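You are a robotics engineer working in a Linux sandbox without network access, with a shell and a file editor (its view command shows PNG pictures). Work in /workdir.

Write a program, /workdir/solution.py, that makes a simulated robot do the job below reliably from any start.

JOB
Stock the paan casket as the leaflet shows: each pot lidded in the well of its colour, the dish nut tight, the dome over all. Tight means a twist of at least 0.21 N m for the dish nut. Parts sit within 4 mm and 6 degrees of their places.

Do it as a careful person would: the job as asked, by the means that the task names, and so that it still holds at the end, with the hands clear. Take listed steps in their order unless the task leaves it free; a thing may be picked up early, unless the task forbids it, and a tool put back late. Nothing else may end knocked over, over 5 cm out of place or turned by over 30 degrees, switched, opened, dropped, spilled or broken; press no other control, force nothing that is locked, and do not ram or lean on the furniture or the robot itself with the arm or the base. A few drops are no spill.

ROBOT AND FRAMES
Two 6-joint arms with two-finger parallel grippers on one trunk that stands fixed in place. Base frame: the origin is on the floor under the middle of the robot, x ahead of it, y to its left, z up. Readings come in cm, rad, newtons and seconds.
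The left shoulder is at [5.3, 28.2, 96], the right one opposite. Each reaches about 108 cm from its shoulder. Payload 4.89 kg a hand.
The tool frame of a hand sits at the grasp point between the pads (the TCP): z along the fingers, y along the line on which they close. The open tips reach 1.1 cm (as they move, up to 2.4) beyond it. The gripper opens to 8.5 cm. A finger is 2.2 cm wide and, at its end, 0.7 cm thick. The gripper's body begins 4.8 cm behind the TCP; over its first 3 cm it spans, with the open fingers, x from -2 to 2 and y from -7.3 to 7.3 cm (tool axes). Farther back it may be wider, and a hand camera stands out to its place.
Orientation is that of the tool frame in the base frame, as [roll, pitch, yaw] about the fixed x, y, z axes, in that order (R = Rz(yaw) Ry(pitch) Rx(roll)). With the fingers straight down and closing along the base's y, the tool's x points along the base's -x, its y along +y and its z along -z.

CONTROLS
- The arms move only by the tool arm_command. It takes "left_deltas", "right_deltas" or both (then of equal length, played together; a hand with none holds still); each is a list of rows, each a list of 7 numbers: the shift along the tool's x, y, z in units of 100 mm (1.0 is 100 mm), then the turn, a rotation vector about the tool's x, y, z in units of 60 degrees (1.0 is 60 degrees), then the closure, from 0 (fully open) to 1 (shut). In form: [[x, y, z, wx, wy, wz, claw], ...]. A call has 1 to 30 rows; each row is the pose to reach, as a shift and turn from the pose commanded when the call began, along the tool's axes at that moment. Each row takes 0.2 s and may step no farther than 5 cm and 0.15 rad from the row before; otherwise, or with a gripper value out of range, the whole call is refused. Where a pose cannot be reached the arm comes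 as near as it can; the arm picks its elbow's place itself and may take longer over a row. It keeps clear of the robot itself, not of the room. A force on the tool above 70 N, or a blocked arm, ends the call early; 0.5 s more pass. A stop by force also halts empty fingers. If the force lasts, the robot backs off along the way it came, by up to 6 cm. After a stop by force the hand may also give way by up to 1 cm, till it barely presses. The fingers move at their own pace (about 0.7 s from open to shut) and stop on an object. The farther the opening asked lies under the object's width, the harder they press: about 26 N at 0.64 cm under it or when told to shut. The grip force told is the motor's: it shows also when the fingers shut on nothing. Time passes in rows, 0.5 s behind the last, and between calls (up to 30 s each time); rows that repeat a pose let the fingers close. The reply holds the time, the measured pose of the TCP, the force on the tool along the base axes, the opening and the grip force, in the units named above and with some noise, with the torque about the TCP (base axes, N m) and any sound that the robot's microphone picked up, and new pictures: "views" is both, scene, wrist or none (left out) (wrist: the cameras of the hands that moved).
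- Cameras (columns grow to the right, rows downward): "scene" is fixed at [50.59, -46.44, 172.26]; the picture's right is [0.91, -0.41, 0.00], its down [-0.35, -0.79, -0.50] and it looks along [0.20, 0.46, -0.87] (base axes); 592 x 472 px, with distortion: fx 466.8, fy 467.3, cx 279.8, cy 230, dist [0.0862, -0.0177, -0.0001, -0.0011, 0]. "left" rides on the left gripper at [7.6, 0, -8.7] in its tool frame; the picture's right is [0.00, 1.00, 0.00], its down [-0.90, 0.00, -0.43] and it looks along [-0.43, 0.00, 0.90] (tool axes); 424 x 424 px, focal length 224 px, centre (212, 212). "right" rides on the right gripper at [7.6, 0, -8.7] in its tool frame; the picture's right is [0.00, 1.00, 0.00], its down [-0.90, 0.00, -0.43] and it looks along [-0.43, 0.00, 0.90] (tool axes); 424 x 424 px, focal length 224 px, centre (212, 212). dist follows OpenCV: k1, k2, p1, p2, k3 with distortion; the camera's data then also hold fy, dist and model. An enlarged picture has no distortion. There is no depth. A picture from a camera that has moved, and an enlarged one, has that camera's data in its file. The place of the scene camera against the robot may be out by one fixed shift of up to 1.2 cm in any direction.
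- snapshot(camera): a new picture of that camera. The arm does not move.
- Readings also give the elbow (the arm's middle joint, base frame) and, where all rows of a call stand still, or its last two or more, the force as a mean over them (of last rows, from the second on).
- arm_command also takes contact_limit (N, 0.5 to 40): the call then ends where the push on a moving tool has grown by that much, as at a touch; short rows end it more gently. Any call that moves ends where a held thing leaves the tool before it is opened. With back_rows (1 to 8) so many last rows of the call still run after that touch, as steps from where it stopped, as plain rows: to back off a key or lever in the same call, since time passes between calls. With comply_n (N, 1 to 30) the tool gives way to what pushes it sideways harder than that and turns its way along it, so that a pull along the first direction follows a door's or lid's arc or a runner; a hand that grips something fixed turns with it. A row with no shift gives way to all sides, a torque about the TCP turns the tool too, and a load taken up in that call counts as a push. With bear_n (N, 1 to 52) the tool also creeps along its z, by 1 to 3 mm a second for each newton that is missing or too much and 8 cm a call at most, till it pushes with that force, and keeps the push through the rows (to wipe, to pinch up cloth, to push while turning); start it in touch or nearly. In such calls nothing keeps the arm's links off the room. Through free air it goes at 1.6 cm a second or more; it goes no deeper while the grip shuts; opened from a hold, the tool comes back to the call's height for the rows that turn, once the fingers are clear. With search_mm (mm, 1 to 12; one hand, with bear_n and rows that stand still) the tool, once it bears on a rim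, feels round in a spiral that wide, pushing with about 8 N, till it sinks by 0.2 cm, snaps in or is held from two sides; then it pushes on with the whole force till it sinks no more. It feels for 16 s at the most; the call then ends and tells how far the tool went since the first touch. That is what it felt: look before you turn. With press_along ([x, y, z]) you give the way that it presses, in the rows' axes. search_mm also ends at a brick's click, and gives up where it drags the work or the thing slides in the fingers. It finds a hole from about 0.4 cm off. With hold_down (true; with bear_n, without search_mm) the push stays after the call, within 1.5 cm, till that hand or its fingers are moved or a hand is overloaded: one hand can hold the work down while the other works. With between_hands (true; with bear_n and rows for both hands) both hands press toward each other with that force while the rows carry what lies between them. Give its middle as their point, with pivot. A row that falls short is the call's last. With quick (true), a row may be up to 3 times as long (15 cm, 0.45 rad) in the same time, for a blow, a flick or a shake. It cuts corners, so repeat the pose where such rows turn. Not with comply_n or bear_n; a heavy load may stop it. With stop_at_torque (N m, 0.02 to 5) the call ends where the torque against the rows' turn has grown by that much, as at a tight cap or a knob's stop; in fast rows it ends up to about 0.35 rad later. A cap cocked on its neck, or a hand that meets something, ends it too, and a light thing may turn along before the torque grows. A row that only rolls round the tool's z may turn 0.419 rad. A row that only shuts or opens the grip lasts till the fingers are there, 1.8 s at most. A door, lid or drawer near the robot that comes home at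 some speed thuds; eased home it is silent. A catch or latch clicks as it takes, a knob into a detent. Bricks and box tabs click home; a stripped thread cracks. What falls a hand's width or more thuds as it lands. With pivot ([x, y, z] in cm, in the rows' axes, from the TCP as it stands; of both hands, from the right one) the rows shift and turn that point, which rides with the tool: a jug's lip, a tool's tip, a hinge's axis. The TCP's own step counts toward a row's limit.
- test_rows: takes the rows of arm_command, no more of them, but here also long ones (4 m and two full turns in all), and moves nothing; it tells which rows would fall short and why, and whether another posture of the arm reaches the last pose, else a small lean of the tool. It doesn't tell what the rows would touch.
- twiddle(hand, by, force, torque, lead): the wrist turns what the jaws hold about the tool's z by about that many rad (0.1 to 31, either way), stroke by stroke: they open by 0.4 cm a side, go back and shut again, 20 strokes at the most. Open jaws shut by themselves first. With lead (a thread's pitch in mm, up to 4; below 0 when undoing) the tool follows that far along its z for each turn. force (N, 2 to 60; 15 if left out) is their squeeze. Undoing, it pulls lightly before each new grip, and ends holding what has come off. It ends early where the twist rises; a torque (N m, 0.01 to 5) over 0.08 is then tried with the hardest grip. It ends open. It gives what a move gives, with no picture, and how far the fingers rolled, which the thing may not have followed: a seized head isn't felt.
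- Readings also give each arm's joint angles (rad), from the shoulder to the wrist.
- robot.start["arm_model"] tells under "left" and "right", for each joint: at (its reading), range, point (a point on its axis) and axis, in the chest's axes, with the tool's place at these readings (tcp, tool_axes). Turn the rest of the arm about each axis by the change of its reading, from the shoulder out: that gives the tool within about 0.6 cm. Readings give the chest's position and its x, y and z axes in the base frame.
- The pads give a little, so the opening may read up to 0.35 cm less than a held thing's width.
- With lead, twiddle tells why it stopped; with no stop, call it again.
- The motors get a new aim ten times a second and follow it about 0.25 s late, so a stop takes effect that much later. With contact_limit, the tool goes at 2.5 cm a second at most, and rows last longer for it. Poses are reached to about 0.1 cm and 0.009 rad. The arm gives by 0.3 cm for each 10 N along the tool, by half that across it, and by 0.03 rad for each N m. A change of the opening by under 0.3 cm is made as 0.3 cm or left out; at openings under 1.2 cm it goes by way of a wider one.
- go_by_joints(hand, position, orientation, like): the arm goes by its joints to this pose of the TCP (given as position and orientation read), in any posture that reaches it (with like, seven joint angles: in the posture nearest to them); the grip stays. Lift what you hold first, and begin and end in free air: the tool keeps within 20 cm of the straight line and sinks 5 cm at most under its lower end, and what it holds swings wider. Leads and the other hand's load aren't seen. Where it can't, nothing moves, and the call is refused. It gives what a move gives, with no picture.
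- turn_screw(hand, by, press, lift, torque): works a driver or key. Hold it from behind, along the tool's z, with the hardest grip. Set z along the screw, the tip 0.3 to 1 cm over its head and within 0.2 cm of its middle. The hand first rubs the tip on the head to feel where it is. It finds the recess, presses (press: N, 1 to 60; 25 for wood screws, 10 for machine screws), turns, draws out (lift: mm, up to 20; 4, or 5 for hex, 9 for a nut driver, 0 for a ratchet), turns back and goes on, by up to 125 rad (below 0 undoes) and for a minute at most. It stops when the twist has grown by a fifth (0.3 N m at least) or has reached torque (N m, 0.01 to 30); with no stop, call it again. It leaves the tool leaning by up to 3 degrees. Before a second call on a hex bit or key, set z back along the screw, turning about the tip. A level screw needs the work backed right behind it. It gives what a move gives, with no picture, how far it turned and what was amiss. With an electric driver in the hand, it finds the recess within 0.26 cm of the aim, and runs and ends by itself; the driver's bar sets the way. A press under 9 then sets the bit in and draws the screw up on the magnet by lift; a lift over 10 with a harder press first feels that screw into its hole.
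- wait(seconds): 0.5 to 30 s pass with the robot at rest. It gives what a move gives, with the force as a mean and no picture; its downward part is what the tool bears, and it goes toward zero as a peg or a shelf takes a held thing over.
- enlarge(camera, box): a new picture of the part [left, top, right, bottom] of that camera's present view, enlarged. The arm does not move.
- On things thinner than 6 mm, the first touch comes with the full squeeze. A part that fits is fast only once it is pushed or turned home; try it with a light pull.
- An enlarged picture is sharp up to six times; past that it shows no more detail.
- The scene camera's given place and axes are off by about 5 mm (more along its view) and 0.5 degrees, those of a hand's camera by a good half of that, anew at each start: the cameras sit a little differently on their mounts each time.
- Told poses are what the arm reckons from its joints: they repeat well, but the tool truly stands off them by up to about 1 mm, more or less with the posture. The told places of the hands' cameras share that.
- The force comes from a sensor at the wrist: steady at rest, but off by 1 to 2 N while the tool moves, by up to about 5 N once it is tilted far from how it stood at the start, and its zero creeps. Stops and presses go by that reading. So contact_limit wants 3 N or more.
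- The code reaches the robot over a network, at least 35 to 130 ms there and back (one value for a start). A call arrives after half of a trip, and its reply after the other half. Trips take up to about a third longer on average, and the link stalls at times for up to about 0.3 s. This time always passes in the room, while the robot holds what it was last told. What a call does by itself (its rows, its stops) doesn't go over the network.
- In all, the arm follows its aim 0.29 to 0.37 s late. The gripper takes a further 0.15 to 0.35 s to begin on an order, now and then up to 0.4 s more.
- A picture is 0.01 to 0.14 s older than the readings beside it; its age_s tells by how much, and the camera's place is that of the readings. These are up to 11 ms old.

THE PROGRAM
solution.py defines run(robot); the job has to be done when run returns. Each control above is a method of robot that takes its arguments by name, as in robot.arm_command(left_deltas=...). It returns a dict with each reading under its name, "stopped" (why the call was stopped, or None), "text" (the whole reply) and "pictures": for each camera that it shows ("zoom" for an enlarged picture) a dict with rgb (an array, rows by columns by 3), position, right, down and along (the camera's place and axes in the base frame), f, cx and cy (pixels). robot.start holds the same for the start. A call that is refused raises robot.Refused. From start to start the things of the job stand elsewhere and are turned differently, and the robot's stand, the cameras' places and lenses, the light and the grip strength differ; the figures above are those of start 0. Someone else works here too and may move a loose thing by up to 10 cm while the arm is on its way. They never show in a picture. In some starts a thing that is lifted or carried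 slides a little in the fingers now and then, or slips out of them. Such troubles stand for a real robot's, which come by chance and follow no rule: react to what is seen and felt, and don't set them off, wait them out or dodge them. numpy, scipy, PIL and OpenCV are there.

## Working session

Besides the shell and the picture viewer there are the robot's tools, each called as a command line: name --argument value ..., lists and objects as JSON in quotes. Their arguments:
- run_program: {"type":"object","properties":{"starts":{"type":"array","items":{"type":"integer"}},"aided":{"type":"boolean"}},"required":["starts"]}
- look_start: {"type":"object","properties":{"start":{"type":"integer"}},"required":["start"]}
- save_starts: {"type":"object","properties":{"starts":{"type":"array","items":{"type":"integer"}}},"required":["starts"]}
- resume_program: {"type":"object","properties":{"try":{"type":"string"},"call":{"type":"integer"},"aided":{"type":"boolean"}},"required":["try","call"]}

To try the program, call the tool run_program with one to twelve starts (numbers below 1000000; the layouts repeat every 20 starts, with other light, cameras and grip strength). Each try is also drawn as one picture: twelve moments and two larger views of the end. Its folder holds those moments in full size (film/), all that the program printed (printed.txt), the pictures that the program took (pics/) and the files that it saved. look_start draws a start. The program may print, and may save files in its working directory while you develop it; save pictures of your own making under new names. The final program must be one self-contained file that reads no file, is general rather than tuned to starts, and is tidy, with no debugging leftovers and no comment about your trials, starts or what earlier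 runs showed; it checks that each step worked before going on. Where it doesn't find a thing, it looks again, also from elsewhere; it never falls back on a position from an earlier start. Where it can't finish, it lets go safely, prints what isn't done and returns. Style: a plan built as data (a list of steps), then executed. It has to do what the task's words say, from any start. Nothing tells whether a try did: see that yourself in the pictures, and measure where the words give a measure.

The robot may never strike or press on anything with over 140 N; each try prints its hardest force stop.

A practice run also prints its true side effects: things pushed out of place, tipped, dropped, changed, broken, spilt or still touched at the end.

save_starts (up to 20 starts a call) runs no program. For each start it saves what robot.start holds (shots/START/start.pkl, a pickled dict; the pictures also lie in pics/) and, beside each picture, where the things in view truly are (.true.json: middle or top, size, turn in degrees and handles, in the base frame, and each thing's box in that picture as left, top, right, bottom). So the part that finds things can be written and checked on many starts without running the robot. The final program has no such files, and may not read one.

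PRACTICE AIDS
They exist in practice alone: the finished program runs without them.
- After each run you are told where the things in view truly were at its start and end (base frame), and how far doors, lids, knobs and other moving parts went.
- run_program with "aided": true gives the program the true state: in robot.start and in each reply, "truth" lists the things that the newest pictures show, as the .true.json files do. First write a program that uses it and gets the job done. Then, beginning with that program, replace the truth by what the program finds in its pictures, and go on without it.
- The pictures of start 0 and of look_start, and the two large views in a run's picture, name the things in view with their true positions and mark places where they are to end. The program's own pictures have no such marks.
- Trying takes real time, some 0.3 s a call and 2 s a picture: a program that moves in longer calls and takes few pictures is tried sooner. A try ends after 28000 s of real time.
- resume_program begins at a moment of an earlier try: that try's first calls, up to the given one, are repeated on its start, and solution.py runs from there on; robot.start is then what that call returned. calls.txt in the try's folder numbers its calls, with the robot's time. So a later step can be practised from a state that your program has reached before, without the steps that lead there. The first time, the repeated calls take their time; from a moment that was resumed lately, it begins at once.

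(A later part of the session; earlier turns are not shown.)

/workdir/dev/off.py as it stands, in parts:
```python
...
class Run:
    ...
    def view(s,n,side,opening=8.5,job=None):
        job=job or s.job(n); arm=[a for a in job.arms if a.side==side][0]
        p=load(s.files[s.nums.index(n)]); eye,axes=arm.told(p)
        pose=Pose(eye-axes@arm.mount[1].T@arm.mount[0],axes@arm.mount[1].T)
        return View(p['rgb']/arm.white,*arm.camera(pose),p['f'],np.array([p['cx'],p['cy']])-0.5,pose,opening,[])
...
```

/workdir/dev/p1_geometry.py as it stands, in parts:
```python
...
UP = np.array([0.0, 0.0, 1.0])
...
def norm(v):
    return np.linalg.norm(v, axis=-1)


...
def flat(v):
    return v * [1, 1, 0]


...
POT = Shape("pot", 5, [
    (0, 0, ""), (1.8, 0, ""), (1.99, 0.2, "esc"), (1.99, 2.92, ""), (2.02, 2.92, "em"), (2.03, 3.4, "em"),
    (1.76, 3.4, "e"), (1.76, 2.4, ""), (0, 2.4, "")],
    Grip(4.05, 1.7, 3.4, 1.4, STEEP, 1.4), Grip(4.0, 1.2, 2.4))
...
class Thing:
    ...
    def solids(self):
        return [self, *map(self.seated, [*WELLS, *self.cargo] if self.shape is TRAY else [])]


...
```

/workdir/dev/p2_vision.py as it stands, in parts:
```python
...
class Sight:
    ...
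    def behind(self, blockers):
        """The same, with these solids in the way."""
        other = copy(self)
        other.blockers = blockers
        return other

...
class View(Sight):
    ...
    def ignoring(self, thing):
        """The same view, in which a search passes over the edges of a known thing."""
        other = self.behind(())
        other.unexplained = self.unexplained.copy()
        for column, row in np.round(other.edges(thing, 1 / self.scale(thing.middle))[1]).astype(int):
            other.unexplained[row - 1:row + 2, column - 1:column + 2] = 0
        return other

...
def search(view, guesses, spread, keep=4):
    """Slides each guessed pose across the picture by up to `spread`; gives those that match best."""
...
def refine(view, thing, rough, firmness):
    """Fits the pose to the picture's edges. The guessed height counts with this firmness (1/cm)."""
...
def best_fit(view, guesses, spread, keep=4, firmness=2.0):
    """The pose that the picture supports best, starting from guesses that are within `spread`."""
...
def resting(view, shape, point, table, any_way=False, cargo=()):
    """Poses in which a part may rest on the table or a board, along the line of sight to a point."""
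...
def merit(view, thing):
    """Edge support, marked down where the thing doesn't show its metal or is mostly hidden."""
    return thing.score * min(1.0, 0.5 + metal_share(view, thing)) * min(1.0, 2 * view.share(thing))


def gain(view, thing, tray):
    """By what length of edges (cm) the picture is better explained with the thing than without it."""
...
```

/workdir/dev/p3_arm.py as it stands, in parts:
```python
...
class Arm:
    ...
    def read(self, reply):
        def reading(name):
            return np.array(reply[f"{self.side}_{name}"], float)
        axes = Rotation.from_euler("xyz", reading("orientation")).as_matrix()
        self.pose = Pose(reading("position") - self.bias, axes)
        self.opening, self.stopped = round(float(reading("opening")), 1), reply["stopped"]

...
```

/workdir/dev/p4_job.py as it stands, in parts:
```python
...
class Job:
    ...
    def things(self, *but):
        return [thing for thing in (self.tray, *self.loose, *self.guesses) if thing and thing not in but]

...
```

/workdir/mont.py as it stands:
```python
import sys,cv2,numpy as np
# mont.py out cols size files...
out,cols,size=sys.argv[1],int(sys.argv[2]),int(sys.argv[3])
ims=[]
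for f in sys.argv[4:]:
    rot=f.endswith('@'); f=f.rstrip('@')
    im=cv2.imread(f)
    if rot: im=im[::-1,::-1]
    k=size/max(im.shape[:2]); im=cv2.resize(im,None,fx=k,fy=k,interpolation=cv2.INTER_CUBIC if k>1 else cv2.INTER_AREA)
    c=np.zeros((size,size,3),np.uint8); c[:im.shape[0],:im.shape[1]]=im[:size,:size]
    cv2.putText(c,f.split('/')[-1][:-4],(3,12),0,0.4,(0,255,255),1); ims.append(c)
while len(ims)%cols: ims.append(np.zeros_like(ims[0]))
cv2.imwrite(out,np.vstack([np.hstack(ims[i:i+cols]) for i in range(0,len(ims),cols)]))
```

```bash
cd /workdir/runs && grep -A200 "STEP screw" 012_start7/log.txt | grep -E "twiddle|thread_left|<tray|STEP slide" | cut -c1-230 | head -24; echo; for s in 13 12 3 2; do grep -E "twiddle" 012_start$s/log.txt | cut -c1-260; done
```

```text
 806.2 #361    look right <tray [81.35  3.91 80.59] t0 s0.74> moved [ 0.   -0.02 -0.03]  | err [ 0.05  0.01 -0.01] tilt 0 yaw 7.0
 815.2 #367   look right <tray [81.29  3.9  80.58] t0 s0.76> moved [-0.07 -0.01 -0.01]  | err [-0.01  0.   -0.02] tilt 0 yaw 7.0
 823.7 #372   look right <tray [81.29  3.91 80.62] t0 s0.78> moved [0.   0.01 0.04]  | err [-0.01  0.01  0.02] tilt 0 yaw 7.0
 827.2 #374   look right <tray [81.28  3.9  80.58] t0 s0.77> moved [-0.01 -0.01 -0.04]  | err [-0.02  0.   -0.02] tilt 0 yaw 7.0
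 827.2 #375    = thread_left 0.70
 905.8 #380    . twiddle [[hand right] [by 25] [lead 1.25] [torque 0.30]] [81.32, 3.77, 86.72] F [0.2, -0.4, -1.0] T [0.09, 0.06, 0.01] o 4.16  ['fingers rolled: 18.326', 'strokes: 7']
 973.2 #381    . twiddle [[hand right] [by 20.70] [lead 1.25] [torque 0.30]] [81.25, 3.81, 86.47] F [0.6, -0.4, -0.8] T [0.09, 0.11, -0.01] o 4.12  ['fingers rolled: 15.708', 'strokes: 6']
1011.0 #382    . twiddle [[hand right] [by 4.99] [lead 1.25] [torque 0.30]] [81.32, 3.85, 86.4] F [0.6, 0.2, -1.4] T [0.0, 0.11, -0.01] o 4.07 the twist at the wrist rose to the torque asked for ['fingers rolled: 3.997', 'strokes:
1017.0 #386   look right <tray [81.27  3.95 80.61] t0 s0.73> moved [-0.02  0.04  0.03]  | err [-0.03  0.05  0.01] tilt 0 yaw 4.0
1017.0 #387    = thread_left -0.06
1045.2 #392    . twiddle [[hand right] [by 2.00] [lead 1.25] [torque 0.30]] [81.19, 3.91, 86.17] F [0.1, -1.0, -1.3] T [0.16, 0.05, -0.01] o 4.12  ['fingers rolled: 2.007', 'strokes: 3']
1055.3 #397   look right <tray [81.21  3.96 80.67] t0 s0.57> moved [-0.06  0.02  0.06]  | err [0.01 0.06 0.07] tilt 0 yaw -109.0
1055.3 #398    = thread_left -0.13
1083.7 #403    . twiddle [[hand right] [by 2.00] [lead 1.25] [torque 0.25]] [81.27, 3.93, 86.18] F [0.2, -0.2, -1.5] T [0.05, 0.08, 0.0] o 4.07  ['fingers rolled: 2.007', 'strokes: 3']
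1091.5 #407   look right <tray [81.31  3.94 80.66] t0 s0.66> moved [ 0.1  -0.02 -0.01]  | err [ 0.01 -0.06  0.06] tilt 0 yaw 155.0
1091.5 #408    = thread_left -0.13
1112.3 #413    . twiddle [[hand right] [by 2.00] [lead 1.25] [torque 0.25]] [81.27, 3.9, 86.11] F [0.0, -0.9, -1.0] T [0.16, -0.01, 0.0] o 4.16  ['fingers rolled: 2.007', 'strokes: 2']
1122.4 #418   look right <tray [81.24  3.92 80.61] t0 s0.70> moved [-0.07 -0.02 -0.05]  | err [-0.06 -0.08  0.01] tilt 0 yaw 69.0
1122.4 #419    = thread_left -0.08
1146.3 #424    . twiddle [[hand right] [by 2.00] [lead 1.25] [torque 0.25]] [81.21, 3.84, 86.21] F [0.5, -0.8, -0.5] T [0.15, 0.07, -0.02] o 4.12 the twist at the wrist rose to the torque asked for ['fingers rolled: 0.087', 'strok
1149.7 #426  STEP slide the tray back
1161.9 #430   look left <tray [81.26  3.93 80.59] t0 s0.65> moved [ 0.02  0.01 -0.02]  | err [-0.04  0.03 -0.01] tilt 0 yaw 78.0
1183.7 #438   look left <tray [88.84  3.74 80.61] t0 s0.65> moved [-0.02 -0.05  0.02]  | err [-0.06  0.04  0.01] tilt 0 yaw 77.0
1210.7 #450    look left <tray [88.86  3.77 80.71] t0 s0.67> moved [0.02 0.02 0.1 ]  | err [-0.04  0.07  0.11] tilt 0 yaw 77.0

1114.1 #428    . twiddle [[hand right] [by 25] [lead 1.25] [torque 0.30]] [75.3, 5.16, 86.86] F [0.6, 0.7, 0.0] T [-0.07, 0.07, 0.01] o 3.89  ['fingers rolled: 18.326', 'strokes: 7']
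1179.5 #429    . twiddle [[hand right] [by 21.29] [lead 1.25] [torque 0.30]] [75.27, 5.17, 86.62] F [0.8, -0.2, 1.2] T [0.06, 0.1, -0.01] o 3.89  ['fingers rolled: 15.708', 'strokes: 6']
1216.6 #430    . twiddle [[hand right] [by 5.59] [lead 1.25] [torque 0.30]] [75.33, 5.23, 86.5] F [-0.2, 1.1, 0.5] T [-0.14, -0.05, 0.01] o 3.89 the twist at the wrist rose to the torque asked for ['fingers rolled: 4.084', 'strokes: 4']
1247.6 #440    . twiddle [[hand right] [by 2.00] [lead 1.25] [torque 0.30]] [75.28, 5.2, 86.35] F [0.7, 0.8, 0.0] T [-0.06, 0.09, 0.01] o 4.08 the twist at the wrist rose to the torque asked for ['fingers rolled: 0.14', 'strokes: 2']
 863.4 #373    . twiddle [[hand right] [by 25] [lead 1.25] [torque 0.30]] [78.85, -1.19, 86.64] F [-0.2, 0.4, 0.0] T [-0.07, -0.02, 0.03] o 3.89  ['fingers rolled: 18.326', 'strokes: 7']
 927.2 #374    . twiddle [[hand right] [by 19.72] [lead 1.25] [torque 0.30]] [78.84, -1.22, 86.31] F [-0.3, 0.2, 0.5] T [-0.01, -0.04, 0.0] o 3.89  ['fingers rolled: 15.708', 'strokes: 6']
 962.5 #375    . twiddle [[hand right] [by 4.01] [lead 1.25] [torque 0.30]] [78.92, -1.19, 86.32] F [0.0, 0.1, 0.1] T [-0.01, -0.02, 0.0] o 3.92 the twist at the wrist rose to the torque asked for ['fingers rolled: 3.159', 'strokes: 4']
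 990.8 #385    . twiddle [[hand right] [by 2.00] [lead 1.25] [torque 0.30]] [78.84, -1.21, 86.04] F [-0.4, 0.2, -0.5] T [-0.04, -0.04, 0.02] o 4.12 the twist at the wrist rose to the torque asked for ['fingers rolled: 0.157', 'strokes: 2']
 866.3 #369    . twiddle [[hand left] [by 25] [lead 1.25] [torque 0.30]] [77.37, 10.93, 86.63] F [0.8, -0.1, 0.2] T [0.01, 0.12, 0.0] o 3.87  ['fingers rolled: 18.326', 'strokes: 7']
 930.6 #370    . twiddle [[hand left] [by 19.41] [lead 1.25] [torque 0.30]] [77.38, 10.91, 86.39] F [0.0, 0.0, -0.3] T [0.0, 0.0, 0.02] o 3.87  ['fingers rolled: 15.708', 'strokes: 6']
 958.7 #371    . twiddle [[hand left] [by 3.70] [lead 1.25] [torque 0.30]] [77.35, 10.89, 86.31] F [0.2, -0.3, -0.1] T [0.03, 0.01, 0.01] o 3.87  ['fingers rolled: 3.7', 'strokes: 3']
 987.6 #381    . twiddle [[hand left] [by 2.00] [lead 1.25] [torque 0.30]] [77.4, 10.91, 86.21] F [1.1, 0.2, 0.9] T [-0.03, 0.16, 0.01] o 3.87 the twist at the wrist rose to the torque asked for ['fingers rolled: 0.14', 'strokes: 2']
 916.6 #415    . twiddle [[hand right] [by 25] [lead 1.25] [torque 0.30]] [79.24, 6.26, 86.61] F [-0.8, 0.1, 1.2] T [-0.01, -0.13, 0.02] o 3.96  ['fingers rolled: 18.326', 'strokes: 7']
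 979.9 #416    . twiddle [[hand right] [by 18.87] [lead 1.25] [torque 0.30]] [79.24, 6.24, 86.36] F [0.0, 1.1, 0.8] T [-0.15, -0.02, 0.01] o 3.88  ['fingers rolled: 15.708', 'strokes: 6']
 997.8 #417    . twiddle [[hand right] [by 3.16] [lead 1.25] [torque 0.30]] [79.16, 6.25, 86.29] F [0.0, 0.7, 1.2] T [-0.08, -0.03, 0.01] o 3.88  ['fingers rolled: 3.159', 'strokes: 2']
1032.9 #428    . twiddle [[hand right] [by 2.00] [lead 1.25] [torque 0.30]] [79.3, 6.33, 86.33] F [-1.0, 0.3, 0.7] T [-0.04, -0.17, 0.01] o 4.12 the twist at the wrist rose to the torque asked for ['fingers rolled: 0.506', 'strokes: 2']
```

```bash
cd /workdir/runs && grep -n "TROUBLE" 012_start5/log.txt | head -4 | cut -c1-120; n=$(grep -n "TROUBLE" 012_start5/log.txt | head -1 | cut -d: -f1); sed -n "$((n-4)),$((n+62))p" 012_start5/log.txt | cut -c1-200
```

```text
97: 209.1 #82    TROUBLE the right arm fell short of its goal (stopped in row 14 (right hand): the held thing left the t
242: 688.0 #214   TROUBLE the fingers met something on their way
265: 734.2 #232    TROUBLE the right arm fell short of its goal (stopped in row 10 (right hand): the held thing left the
552:2542.7 #522  TROUBLE not found: pot
 202.2 #79     opening 0.00 -> 4.0
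 205.5 #81   load <pot [ 68.47 -25.66  88.68] t1 s0.80 c[-0.6  -0.58]> in hand [-0.    0.07  1.98] [-0.01 -0.01 -1.  ] o 4.0  | err [ 0.07  0.14 -0.02] tilt 0 blue p
 205.5 #81  > place right seat:pot2
 209.1 #82      . arm_command [] [79.97, -2.0, 90.81] F [-0.5, -0.6, -0.3] T [0.1, -0.09, 0.0] o 2.91 stopped in row 14 (right hand): the held thing left the tool; the commanded pose is now the measur
 209.1 #82    TROUBLE the right arm fell short of its goal (stopped in row 14 (right hand): the held thing left the tool; the commanded pose is now the measured one)
 209.1 #82  > recover
 210.0 #83     opening 0.00 -> 0.0
 210.0 #83   > find_tray
 216.9 #87    look right <tray [84.75 -3.13 80.72] t0 s0.75> moved [0.05 0.06 0.03]  | err [-0.05  0.17  0.12] tilt 0 yaw 3.0
 216.9 #87  > comb [80.   -2.   90.82] 0
 220.1 #89    cand <pot [81.38 -7.24 78.87] t160 s0.34>  | err [ 0.58 -8.74  0.07] tilt 102 blue p
 220.1 #89    cand <pot [86.43 -7.05 80.06] t31 s0.36>  | err [ 5.63 -8.55  1.26] tilt 102 blue p
 220.1 #89    cand <pot [ 82.73 -12.86  80.5 ] t96 s0.40>  | err [-1.97  7.24  2.  ] tilt 0 red po
 220.1 #89    cpu 42.0
 220.1 #89  > inspect <pot [ 82.73 -12.86  80.5 ] t96 s0.40>
 255.3 #91   identify <lid [ 80.89 -13.68  80.08] t136 s0.26>  | err [  1.89 -26.88   2.08] tilt 0 
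 262.9 #93   identify <pot [ 84.46 -11.68  80.99] t81 s0.12>  | err [-0.24  8.42  2.49] tilt 0 red po
 262.9 #93    = None 
 262.9 #93  > inspect <pot [86.43 -7.05 80.06] t31 s0.36>
 270.9 #95   identify <lid [87.07 -9.3  79.54] t78 s0.25>  | err [  8.07 -22.5    1.54] tilt 0 
 270.9 #95    = None 
 270.9 #95  > inspect <pot [81.38 -7.24 78.87] t160 s0.34>
 277.4 #97   identify <lid [82.19 -7.55 77.87] t101 s0.24>  | err [  3.19 -20.75  -0.13] tilt 0 
 277.4 #97    = None 
 277.4 #97  > comb [80.   -2.   90.82] 70
 288.6 #100    cand <pot [89.6  -0.26 78.42] t55 s0.40>  | err [ 8.8  -1.76 -0.38] tilt 102 blue p
 288.6 #100    cpu 38.0
 288.6 #100  > inspect <pot [89.6  -0.26 78.42] t55 s0.40>
 322.2 #102   identify <nut [92.38 -0.41 77.23] t111 s0.35>  | err [15.88 43.89 -0.27] tilt 0 
 332.1 #105   identify <lid [89.33 -1.42 76.66] t180 s0.58>  | err [ 10.33 -14.62  -1.34] tilt 0 
 339.6 #107   identify <lid [89.32 -1.37 76.55] t176 s0.40>  | err [ 10.32 -14.57  -1.45] tilt 0 
 339.6 #107    = None 
 339.6 #107  > comb [84.75 -3.13 80.72] -45
 346.2 #109    cand <pot [81.69 -7.86 78.69] t159 s0.33>  | err [ 0.89 -9.36 -0.11] tilt 102 blue p
 346.2 #109    cand <pot [87.23 -7.63 78.56] t152 s0.33>  | err [ 6.43 -9.13 -0.24] tilt 102 blue p
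 346.2 #109    cand <pot [88.47 -2.48 79.22] t157 s0.40>  | err [ 7.67 -3.98  0.42] tilt 102 blue p
 346.2 #109    cpu 36.5
 346.2 #109  > inspect <pot [88.47 -2.48 79.22] t157 s0.40>
 381.5 #111   identify <nut [90.42 -5.12 79.28] t41 s0.40>  | err [13.92 39.18  1.78] tilt 0 
 391.4 #114   identify <nut [90.42  2.67 76.84] t53 s0.40>  | err [13.92 46.97 -0.66] tilt 0 
 391.4 #114    = None 
 391.4 #114  > inspect <pot [87.23 -7.63 78.56] t152 s0.33>
 397.4 #116   identify <lid [88.04 -7.58 77.41] t134 s0.21>  | err [  9.04 -20.78  -0.59] tilt 0 
 397.4 #116    = None 
 397.4 #116  > inspect <pot [81.69 -7.86 78.69] t159 s0.33>
 408.7 #119   identify <lid [81.84 -6.27 78.69] t101 s0.21>  | err [  2.84 -19.47   0.69] tilt 0 
 408.7 #119    = None 
 408.7 #119  > comb [84.75 -3.13 80.72] 110
 415.6 #121    cand <pot [79.84  2.07 81.03] t98 s0.53>  | err [-0.96  0.57  2.23] tilt 102 blue p
 415.6 #121    cand <pot [93.05  1.55 77.98] t102 s0.40>  | err [12.25  0.05 -0.82] tilt 102 blue p
 415.6 #121    cand <pot [90.46  4.5  77.34] t90 s0.38>  | err [ 9.66  3.   -1.46] tilt 102 blue p
 415.6 #121    cpu 33.0
 415.6 #121  > inspect <pot [79.84  2.07 81.03] t98 s0.53>
 457.0 #125   identify <nut [80.04  2.38 81.31] t86 s0.28>  | err [ 3.54 46.68  3.81] tilt 0 
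 464.7 #127   identify <pot [80.27  1.52 79.56] t101 s0.49>  | err [-0.53  0.02  0.76] tilt 102 blue p
 474.8 #130   identify <pot [80.79  1.56 78.88] t102 s0.69 c[-0.67 -0.63]>  | err [-0.01  0.06  0.08] tilt 102 blue p
 486.9 #133   identify <pot [80.83  1.52 78.87] t102 s0.70>  | err [0.03 0.02 0.07] tilt 102 blue p
 486.9 #133    = <pot [80.83  1.52 78.87] t102 s0.70 c[-0.7  -0.63]>  | err [0.03 0.02 0.07] tilt 102 blue p
 486.9 #133  grasp left <pot [80.83  1.52 78.87] t102 s0.70 c[-0.7  -0.63]> [inf None] cpu 0.1
 486.9 #133  grasp right <pot [80.83  1.52 78.87] t102 s0.70 c[-0.7  -0.63]> [inf None] cpu 0.1
 486.9 #133  > lay_aside <pot [80.83  1.52 78.87] t102 s0.70 c[-0.7  -0.63]>
 486.9 #133   grasp right <pot [80.83  1.52 78.87] t102 s0.70 c[-0.7  -0.63]> [4.21 {right ([80.28  2.05 80.12] yaw-44 lean27) w4.0 lean-75 bite1.0}] cpu 0.1
 486.9 #133   grasp left <pot [80.83  1.52 78.87] t102 s0.70 c[-0.7  -0.63]> [4.01 {left ([80.28  2.05 80.12] yaw-44 lean27) w4.0 lean-75 bite1.0}] cpu 0.1
 486.9 #133   > pick <pot [80.83  1.52 78.87] t102 s0.70 c[-0.7  -0.63]> {left ([80.28  2.05 80.12] yaw-44 lean27) w4.0 lean-75 bite1.0} None
 497.2 #136    look left <pot [80.84  1.52 78.85] t102 s0.77 c[-0.7  -0.63]> moved [ 0.01 -0.01 -0.02]  | err [0.04 0.02 0.05] tilt 102 blue p
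 497.2 #136    grasp left <pot [80.84  1.52 78.85] t102 s0.77 c[-0.7  -0.63]> [4.02 {left ([80.3   2.04 80.1 ] yaw-44 lean27) w4.0 lean-75 bite1.0}] cpu 0.1
 503.1 #138      . arm_command [[contact_limit 6]] [79.72, 2.62, 81.71] F [-1.2, 0.7, 0.7] T [-0.09, -0.16, 0.02] o 4.93  
```

```bash
cd /workdir/runs/012_start5 && ls v*comb* | head -8; python ../../mont.py /tmp/m.png 4 424 $(ls v*comb* | head -4) $(ls v*comb* | sed -n 5,8p); sed -n 236,300p log.txt | cut -c1-190
```

```text
v0089_comb.jpg
v0100_comb.jpg
v0109_comb.jpg
v0121_comb.jpg
v0241_comb.jpg
v0243_comb.jpg
v0248_comb.jpg
v0265_comb.jpg
 675.2 #209  grasp right <pot [ 85.45 -46.89  78.58] t0 s0.85 c[-0.65  0.63]> [0.78 {right ([ 85.45 -46.89  80.53] yaw-13 lean0) w4.0 lean0 bite2.0}] cpu 0.1
 675.2 #209  > pick <pot [ 85.45 -46.89  78.58] t0 s0.85 c[-0.65  0.63]> {right ([ 85.45 -46.89  80.53] yaw-13 lean0) w4.0 lean0 bite2.0} seat:pot4
 680.6 #211   look right <pot [ 85.45 -46.95  78.52] t0 s0.79 c[-0.65  0.63]> moved [ 0.   -0.06 -0.05]  | err [0.05 0.15 0.02] tilt 0 green 
 680.6 #211   grasp right <pot [ 85.45 -46.95  78.52] t0 s0.79 c[-0.65  0.63]> [0.78 {right ([ 85.45 -46.95  80.48] yaw-13 lean0) w4.0 lean0 bite2.0}] cpu 0.1
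 686.5 #213     . arm_command [[contact_limit 6]] [85.38, -46.92, 82.26] F [-1.0, -0.1, 0.5] T [0.0, -0.11, 0.0] o 5.44  
 688.0 #214     . arm_command [[contact_limit 3.50]] [85.38, -46.93, 82.2] F [-0.8, 0.0, 1.0] T [0.03, -0.03, 0.0] o 5.44 stopped in row 4 (right hand): the force on the tool changed by as m
 688.0 #214   TROUBLE the fingers met something on their way
 688.0 #214  > recover
 691.3 #215   > find_tray
 700.9 #219    look right <tray [82.27 -2.19 80.73] t0 s0.74> moved [0.04 0.03 0.08]  | err [-0.03  0.11  0.13] tilt 0 yaw 3.0
 700.9 #219  > scan right [ 85.45 -46.95  78.52] -13.27 5
 705.5 #221    cand <pot [ 84.94 -43.91  78.56] t0 s0.77>  | err [0.04 0.19 0.06] tilt 0 green 
 705.5 #221    cand <nut [ 87.94 -43.85  77.66] t75 s0.36>  | err [11.44  0.45  0.16] tilt 0 
 705.5 #221    cpu 4.4
 705.5 #221  > inspect <pot [ 84.94 -43.91  78.56] t0 s0.77>
 713.3 #223   identify <pot [ 85.   -43.97  78.54] t0 s0.84>  | err [0.1  0.13 0.04] tilt 0 green 
 713.3 #223    = <pot [ 85.   -43.97  78.54] t0 s0.84 c[-0.64  0.66]>  | err [0.1  0.13 0.04] tilt 0 green 
 713.3 #223  grasp right <pot [ 72.17 -36.35  78.57] t0 s0.84 c[0.68 0.69]> [1.10 {right ([ 71.95 -36.32  80.68] yaw-7 lean10) w4.0 lean10 bite1.8}] cpu 0.2
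 713.3 #223  grasp right <pot [ 76.59 -24.27  78.52] t0 s0.84 c[0. 0.]> [0.81 {right ([ 76.59 -24.27  80.48] yaw3 lean0) w4.0 lean0 bite2.0}] cpu 0.2
 713.3 #223  grasp right <pot [ 85.   -43.97  78.54] t0 s0.84 c[-0.64  0.66]> [0.77 {right ([ 85.   -43.97  80.49] yaw-11 lean0) w4.0 lean0 bite2.0}] cpu 0.1
 713.3 #223  > pick <pot [ 85.   -43.97  78.54] t0 s0.84 c[-0.64  0.66]> {right ([ 85.   -43.97  80.49] yaw-11 lean0) w4.0 lean0 bite2.0} seat:pot4
 716.9 #225   look right <pot [ 84.97 -43.94  78.52] t0 s0.81 c[-0.64  0.66]> moved [-0.03  0.03 -0.02]  | err [0.07 0.16 0.02] tilt 0 green 
 716.9 #225   grasp right <pot [ 84.97 -43.94  78.52] t0 s0.81 c[-0.64  0.66]> [0.77 {right ([ 84.97 -43.94  80.48] yaw-11 lean0) w4.0 lean0 bite2.0}] cpu 0.1
 722.9 #227     . arm_command [[contact_limit 6]] [84.96, -43.95, 82.27] F [-0.3, -0.4, 1.5] T [0.05, -0.01, -0.01] o 5.44  
 726.0 #228     . arm_command [[contact_limit 3.50]] [84.95, -43.96, 80.5] F [-0.5, -0.1, 0.8] T [-0.02, -0.04, -0.02] o 5.44  
 728.1 #229     opening 0.00 -> 4.0
 731.5 #231   load <pot [ 84.98 -43.89  88.68] t0 s0.75 c[-0.64  0.66]> in hand [-0.    0.06  2.  ] [-0.01 -0.   -1.  ] o 4.0  | err [ 0.08  0.11 -0.02] tilt 0 green 
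 731.5 #231  > place right seat:pot4
 734.2 #232      . arm_command [] [85.1, -24.41, 90.68] F [-0.5, -0.9, -0.1] T [0.13, -0.05, -0.01] o 1.6 stopped in row 10 (right hand): the held thing left the tool; the commanded pose is 
 734.2 #232    TROUBLE the right arm fell short of its goal (stopped in row 10 (right hand): the held thing left the tool; the commanded pose is now the measured one)
 734.2 #232  > recover
 735.1 #233     opening 0.00 -> 0.0
 735.1 #233   > find_tray
 744.1 #237    look right <tray [82.28 -2.18 80.74] t0 s0.74> moved [0.07 0.05 0.08]  | err [-0.02  0.12  0.14] tilt 0 yaw 3.0
 744.1 #237  > scan right [ 85.1  -24.35  90.68] 3.05 5
 747.8 #239    cand <lid [105.18  -3.35  78.12] t26 s0.37>  | err [ 26.18 -16.55   0.12] tilt 0 
 747.8 #239    cand <nut [101.55  -1.95  77.77] t126 s0.24>  | err [25.05 42.35  0.27] tilt 0 
 747.8 #239    cand <pot [103.6    0.75  78.62] t33 s0.21>  | err [24.    7.25  0.42] tilt 0 red po
 747.8 #239    cpu 4.1
 747.8 #239  > comb [ 85.1  -24.35  90.68] 0
 754.1 #241    cpu 40.8
 754.1 #241  > comb [ 85.1  -24.35  90.68] 70
 788.5 #243    cand <pot [ 82.46 -14.59  86.16] t73 s0.36>  | err [ 2.86 -8.09  7.96] tilt 0 red po
 788.5 #243    cpu 47.6
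 788.5 #243  > inspect <pot [ 82.46 -14.59  86.16] t73 s0.36>
 825.5 #246   identify <nut [ 83.37 -11.49  84.91] t13 s0.18>  | err [ 6.87 32.81  7.41] tilt 0 
 825.5 #246    = None 
 825.5 #246  > comb [82.28 -2.18 80.74] -45
 832.7 #248    cand <pot [84.85  4.99 81.  ] t118 s0.40>  | err [7.35 6.09 2.8 ] tilt 0 blue p
 832.7 #248    cand <pot [84.47 -6.72 79.28] t30 s0.32>  | err [ 4.87 -0.22  1.08] tilt 0 red po
 832.7 #248    cand <pot [86.02 -1.5  79.13] t157 s0.40>  | err [6.42 5.   0.93] tilt 0 red po
 832.7 #248    cpu 81.9
 832.7 #248  > inspect <pot [84.85  4.99 81.  ] t118 s0.40>
 872.0 #251   identify <nut [83.73  1.37 82.61] t131 s0.40>  | err [ 7.23 45.67  5.11] tilt 0 
 880.1 #253   identify <nut [87.17  2.86 79.29] t57 s0.37>  | err [10.67 47.16  1.79] tilt 0 
 880.1 #253    = None 
 880.1 #253  > inspect <pot [86.02 -1.5  79.13] t157 s0.40>
 895.5 #257   identify <nut [90.63 -3.42 76.59] t51 s0.39>  | err [14.13 40.88 -0.91] tilt 0 
 907.1 #260   identify <lid [86.87 -1.33 78.24] t106 s0.36>  | err [  7.87 -14.53   0.24] tilt 0 
 907.1 #260    = None 
 907.1 #260  > inspect <pot [84.47 -6.72 79.28] t30 s0.32>
 918.0 #263   identify <pot [83.9  -5.53 78.26] t137 s0.21>  | err [4.3  0.97 0.06] tilt 0 red po
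 918.0 #263    = None 
 918.0 #263  > comb [82.28 -2.18 80.74] 110
 926.5 #265    cand <pot [80.52 -8.3  83.16] t122 s0.40>  | err [ 0.92 -1.8   4.96] tilt 0 red po
```

View /tmp/m.png

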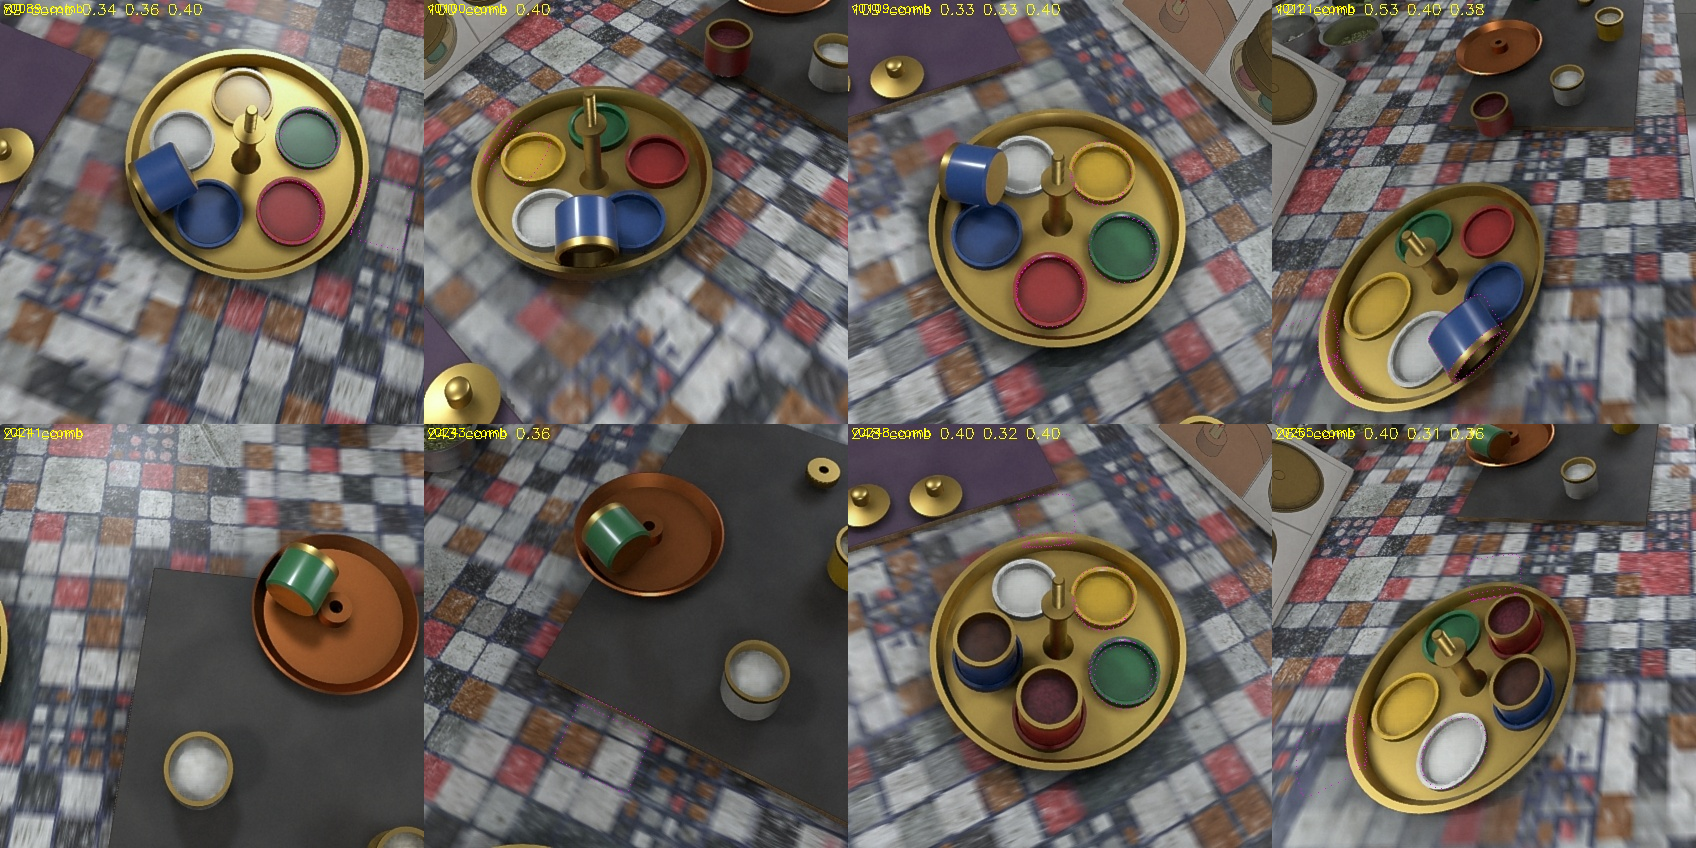

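```bash
cd /workdir/dev && cat > b1.py <<'EOF'
exec(open('/workdir/dev/off.py').read())
r=Run('012_start5')
for n in (89,100,109):
    job=r.job(n); 
    for side in ('right','left'):
        arm=[a for a in job.arms if a.side==side][0]
    side={89:'right',100:'right',109:'right'}[n]
    v=r.view(n,side,8.5,job); tray=job.tray; v=v.behind([s for t in job.things() for s in t.solids()])
    true=np.array([80.8,1.5,78.8])
    bare=v.ignoring(tray)
    print(n,'tray',tray.middle,'fit',refine(v.behind(()),tray,0.1,3).score)
    for lift in (0,1,3.5):
        g=search(bare,resting(v,POT,true,tray.bottom+lift,True),1.0,3)
        for t in g:
            f=best_fit(v,[t],0.7,1,0.7); f2=best_fit(v.behind(()),[t],0.7,1,0.7)
            print(lift,t.middle,'%.0f %.2f'%(t.tilt,t.score),'->',f.middle,'%.0f %.2f'%(f.tilt,f.score),'merit %.2f gain %.1f'%(merit(v,f),gain(v,f,tray)),'| free',f2.middle,'%.0f %.2f'%(f2.tilt,f2.score))
    pitch=3+POT.radius/1.5; offsets=np.linspace(-11,11,int(22/pitch)+2); G=[]; mid=np.array([80,-2,78.]) if n<105 else flat(tray.middle)+78*UP
    for a,b in itertools.product(offsets,offsets):
        G+=search(bare,resting(v,POT,mid+[a,b,0],tray.bottom,True),0.7*pitch,2)
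    G.sort(key=lambda t:-t.score); print(['%.2f%s'%(t.score,'*' if norm(flat(t.middle-true))<1 else '') for t in G[:40]])
EOF
export OMP_NUM_THREADS=1 OPENBLAS_NUM_THREADS=1; time python b1.py
```

```text
89 tray [84.75 -3.13 80.72] fit 0.7399356077473082
0 [81.15  1.54 78.67] 105 0.37 -> [80.    0.98 81.49] 102 0.57 merit 0.57 gain 10.3 | free [80.    0.98 81.49] 102 0.57
0 [80.98  1.8  78.3 ] 90 0.35 -> [81.17  1.71 78.01] 82 0.39 merit 0.22 gain 6.0 | free [81.05  1.73 78.17] 85 0.39
0 [80.28  2.11 78.76] 150 0.34 -> [80.21  2.   79.22] 154 0.22 merit 0.20 gain -0.5 | free [80.21  2.   79.23] 154 0.21
1 [80.88  1.27 79.67] 105 0.37 -> [80.13  1.13 81.01] 101 0.56 merit 0.56 gain 10.2 | free [80.13  1.13 81.01] 101 0.56
1 [80.27  1.87 79.3 ] 90 0.33 -> [80.39  1.38 80.13] 99 0.52 merit 0.52 gain 9.6 | free [80.05  1.49 80.7 ] 91 0.46
1 [80.58  1.59 79.3 ] 90 0.32 -> [81.14  1.7  78.08] 83 0.38 merit 0.22 gain 5.9 | free [81.02  1.6  78.51] 82 0.40
3.5 [79.48  1.2  81.8 ] 90 0.36 -> [79.45  1.27 81.68] 85 0.43 merit 0.43 gain 4.9 | free [79.45  1.27 81.68] 85 0.43
3.5 [80.71  1.55 82.17] 105 0.32 -> [80.42  1.2  83.06] 108 0.40 merit 0.40 gain 2.6 | free [80.42  1.2  83.06] 108 0.40
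3.5 [79.49  0.47 82.17] 105 0.31 -> [80.06  1.05 81.24] 101 0.57 merit 0.57 gain 10.4 | free [80.06  1.05 81.24] 101 0.57
['0.64', '0.61', '0.60', '0.59', '0.59', '0.59', '0.55', '0.55', '0.55', '0.54', '0.53', '0.53', '0.52', '0.52', '0.52', '0.51', '0.51', '0.51', '0.51', '0.50', '0.50', '0.50', '0.49', '0.49', '0.49', '0.49', '0.49', '0.49', '0.48', '0.48', '0.48', '0.48', '0.48', '0.47', '0.47', '0.47', '0.47', '0.47', '0.46', '0.46']
100 tray [84.75 -3.13 80.72] fit 0.7237703532304101
0 [81.16  1.11 78.88] 120 0.41 -> [80.74  1.67 78.96] 102 0.50 merit 0.50 gain 11.7 | free [82.36  0.31 76.83] 116 0.37
0 [81.5   1.19 78.65] 30 0.34 -> [81.62  0.91 77.99] 28 0.22 merit 0.22 gain 1.2 | free [81.75  0.79 78.01] 34 0.20
0 [80.87  1.44 78.67] 105 0.34 -> [80.66  1.74 79.06] 101 0.49 merit 0.49 gain 11.6 | free [80.79  1.62 78.87] 102 0.51
1 [81.14  2.03 79.88] 120 0.40 -> [81.83  2.27 80.01] 124 0.44 merit 0.44 gain 2.9 | free [81.83  2.27 80.01] 124 0.44
1 [80.34  1.92 79.67] 105 0.34 -> [80.79  1.62 78.85] 102 0.49 merit 0.49 gain 11.5 | free [80.76  1.65 78.91] 102 0.50
1 [80.23  2.18 79.57] 0 0.33 -> [80.39  1.97 79.38] 6 0.23 merit 0.22 gain 0.5 | free [80.34  2.02 79.44] 6 0.25
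3.5 [80.21  3.23 82.38] 120 0.38 -> [80.42  3.62 82.56] 118 0.37 merit 0.37 gain -1.9 | free [80.42  3.62 82.56] 118 0.37
3.5 [78.73  3.01 82.17] 105 0.33 -> [80.72  1.68 78.97] 101 0.49 merit 0.49 gain 11.6 | free [80.79  1.62 78.87] 102 0.50
3.5 [78.68  2.65 82.17] 105 0.31 -> [78.11  3.1  83.06] 112 0.28 merit 0.20 gain 1.2 | free [78.11  3.1  83.06] 112 0.28
['0.61', '0.60', '0.56', '0.55', '0.51', '0.51', '0.51', '0.51', '0.50', '0.50', '0.50', '0.49', '0.48', '0.47', '0.47', '0.47', '0.46', '0.46', '0.46', '0.45', '0.45', '0.45', '0.44', '0.44', '0.44', '0.44', '0.44', '0.44', '0.43', '0.43', '0.43', '0.43', '0.43', '0.43', '0.43', '0.43', '0.43', '0.43', '0.42', '0.42']
109 tray [84.75 -3.13 80.72] fit 0.7513915630696023
0 [80.24  2.41 78.58] 75 0.37 -> [80.75  1.62 79.04] 95 0.45 merit 0.45 gain 10.1 | free [80.25  2.2  78.78] 77 0.33
0 [80.7   2.11 78.3 ] 90 0.33 -> [80.73  1.35 79.45] 96 0.47 merit 0.47 gain 10.8 | free [80.73  1.35 79.45] 96 0.47
0 [80.51  2.28 78.76] 150 0.32 -> [80.45  0.1  81.2 ] 152 0.29 merit 0.20 gain 5.4 | free [80.5   0.29 80.88] 153 0.29
1 [79.54  1.04 79.58] 75 0.36 -> [80.2   2.04 79.07] 77 0.35 merit 0.35 gain 5.1 | free [80.21  2.04 79.08] 77 0.36
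1 [80.37  1.72 79.76] 150 0.33 -> [80.48  0.23 80.96] 153 0.29 merit 0.21 gain 5.7 | free [80.48  0.23 80.96] 153 0.29
1 [79.75  0.63 79.3 ] 90 0.32 -> [80.73  1.45 79.29] 95 0.47 merit 0.47 gain 10.5 | free [80.74  1.45 79.29] 95 0.47
3.5 [79.13 -0.7  82.08] 75 0.37 -> [79.85  0.68 81.27] 74 0.23 merit 0.23 gain 1.2 | free [79.85  0.68 81.27] 74 0.23
3.5 [80.27  0.2  82.26] 150 0.36 -> [80.08 -0.84 83.83] 150 0.32 merit 0.31 gain 6.2 | free [80.08 -0.84 83.83] 150 0.32
3.5 [79.22 -0.98 82.08] 75 0.29 -> [78.74 -2.76 84.53] 74 0.31 merit 0.31 gain -3.1 | free [78.74 -2.76 84.53] 74 0.31
['0.61', '0.61', '0.60', '0.59', '0.58', '0.58', '0.57', '0.56', '0.55', '0.54', '0.54', '0.54', '0.53', '0.53', '0.52', '0.52', '0.51', '0.51', '0.51', '0.51', '0.50', '0.50', '0.49', '0.49', '0.49', '0.49', '0.49', '0.49', '0.49', '0.49', '0.49', '0.48', '0.48', '0.48', '0.48', '0.48', '0.48', '0.47', '0.47', '0.47']
real	2m2.488s
user	2m2.296s
sys	0m0.080s
```

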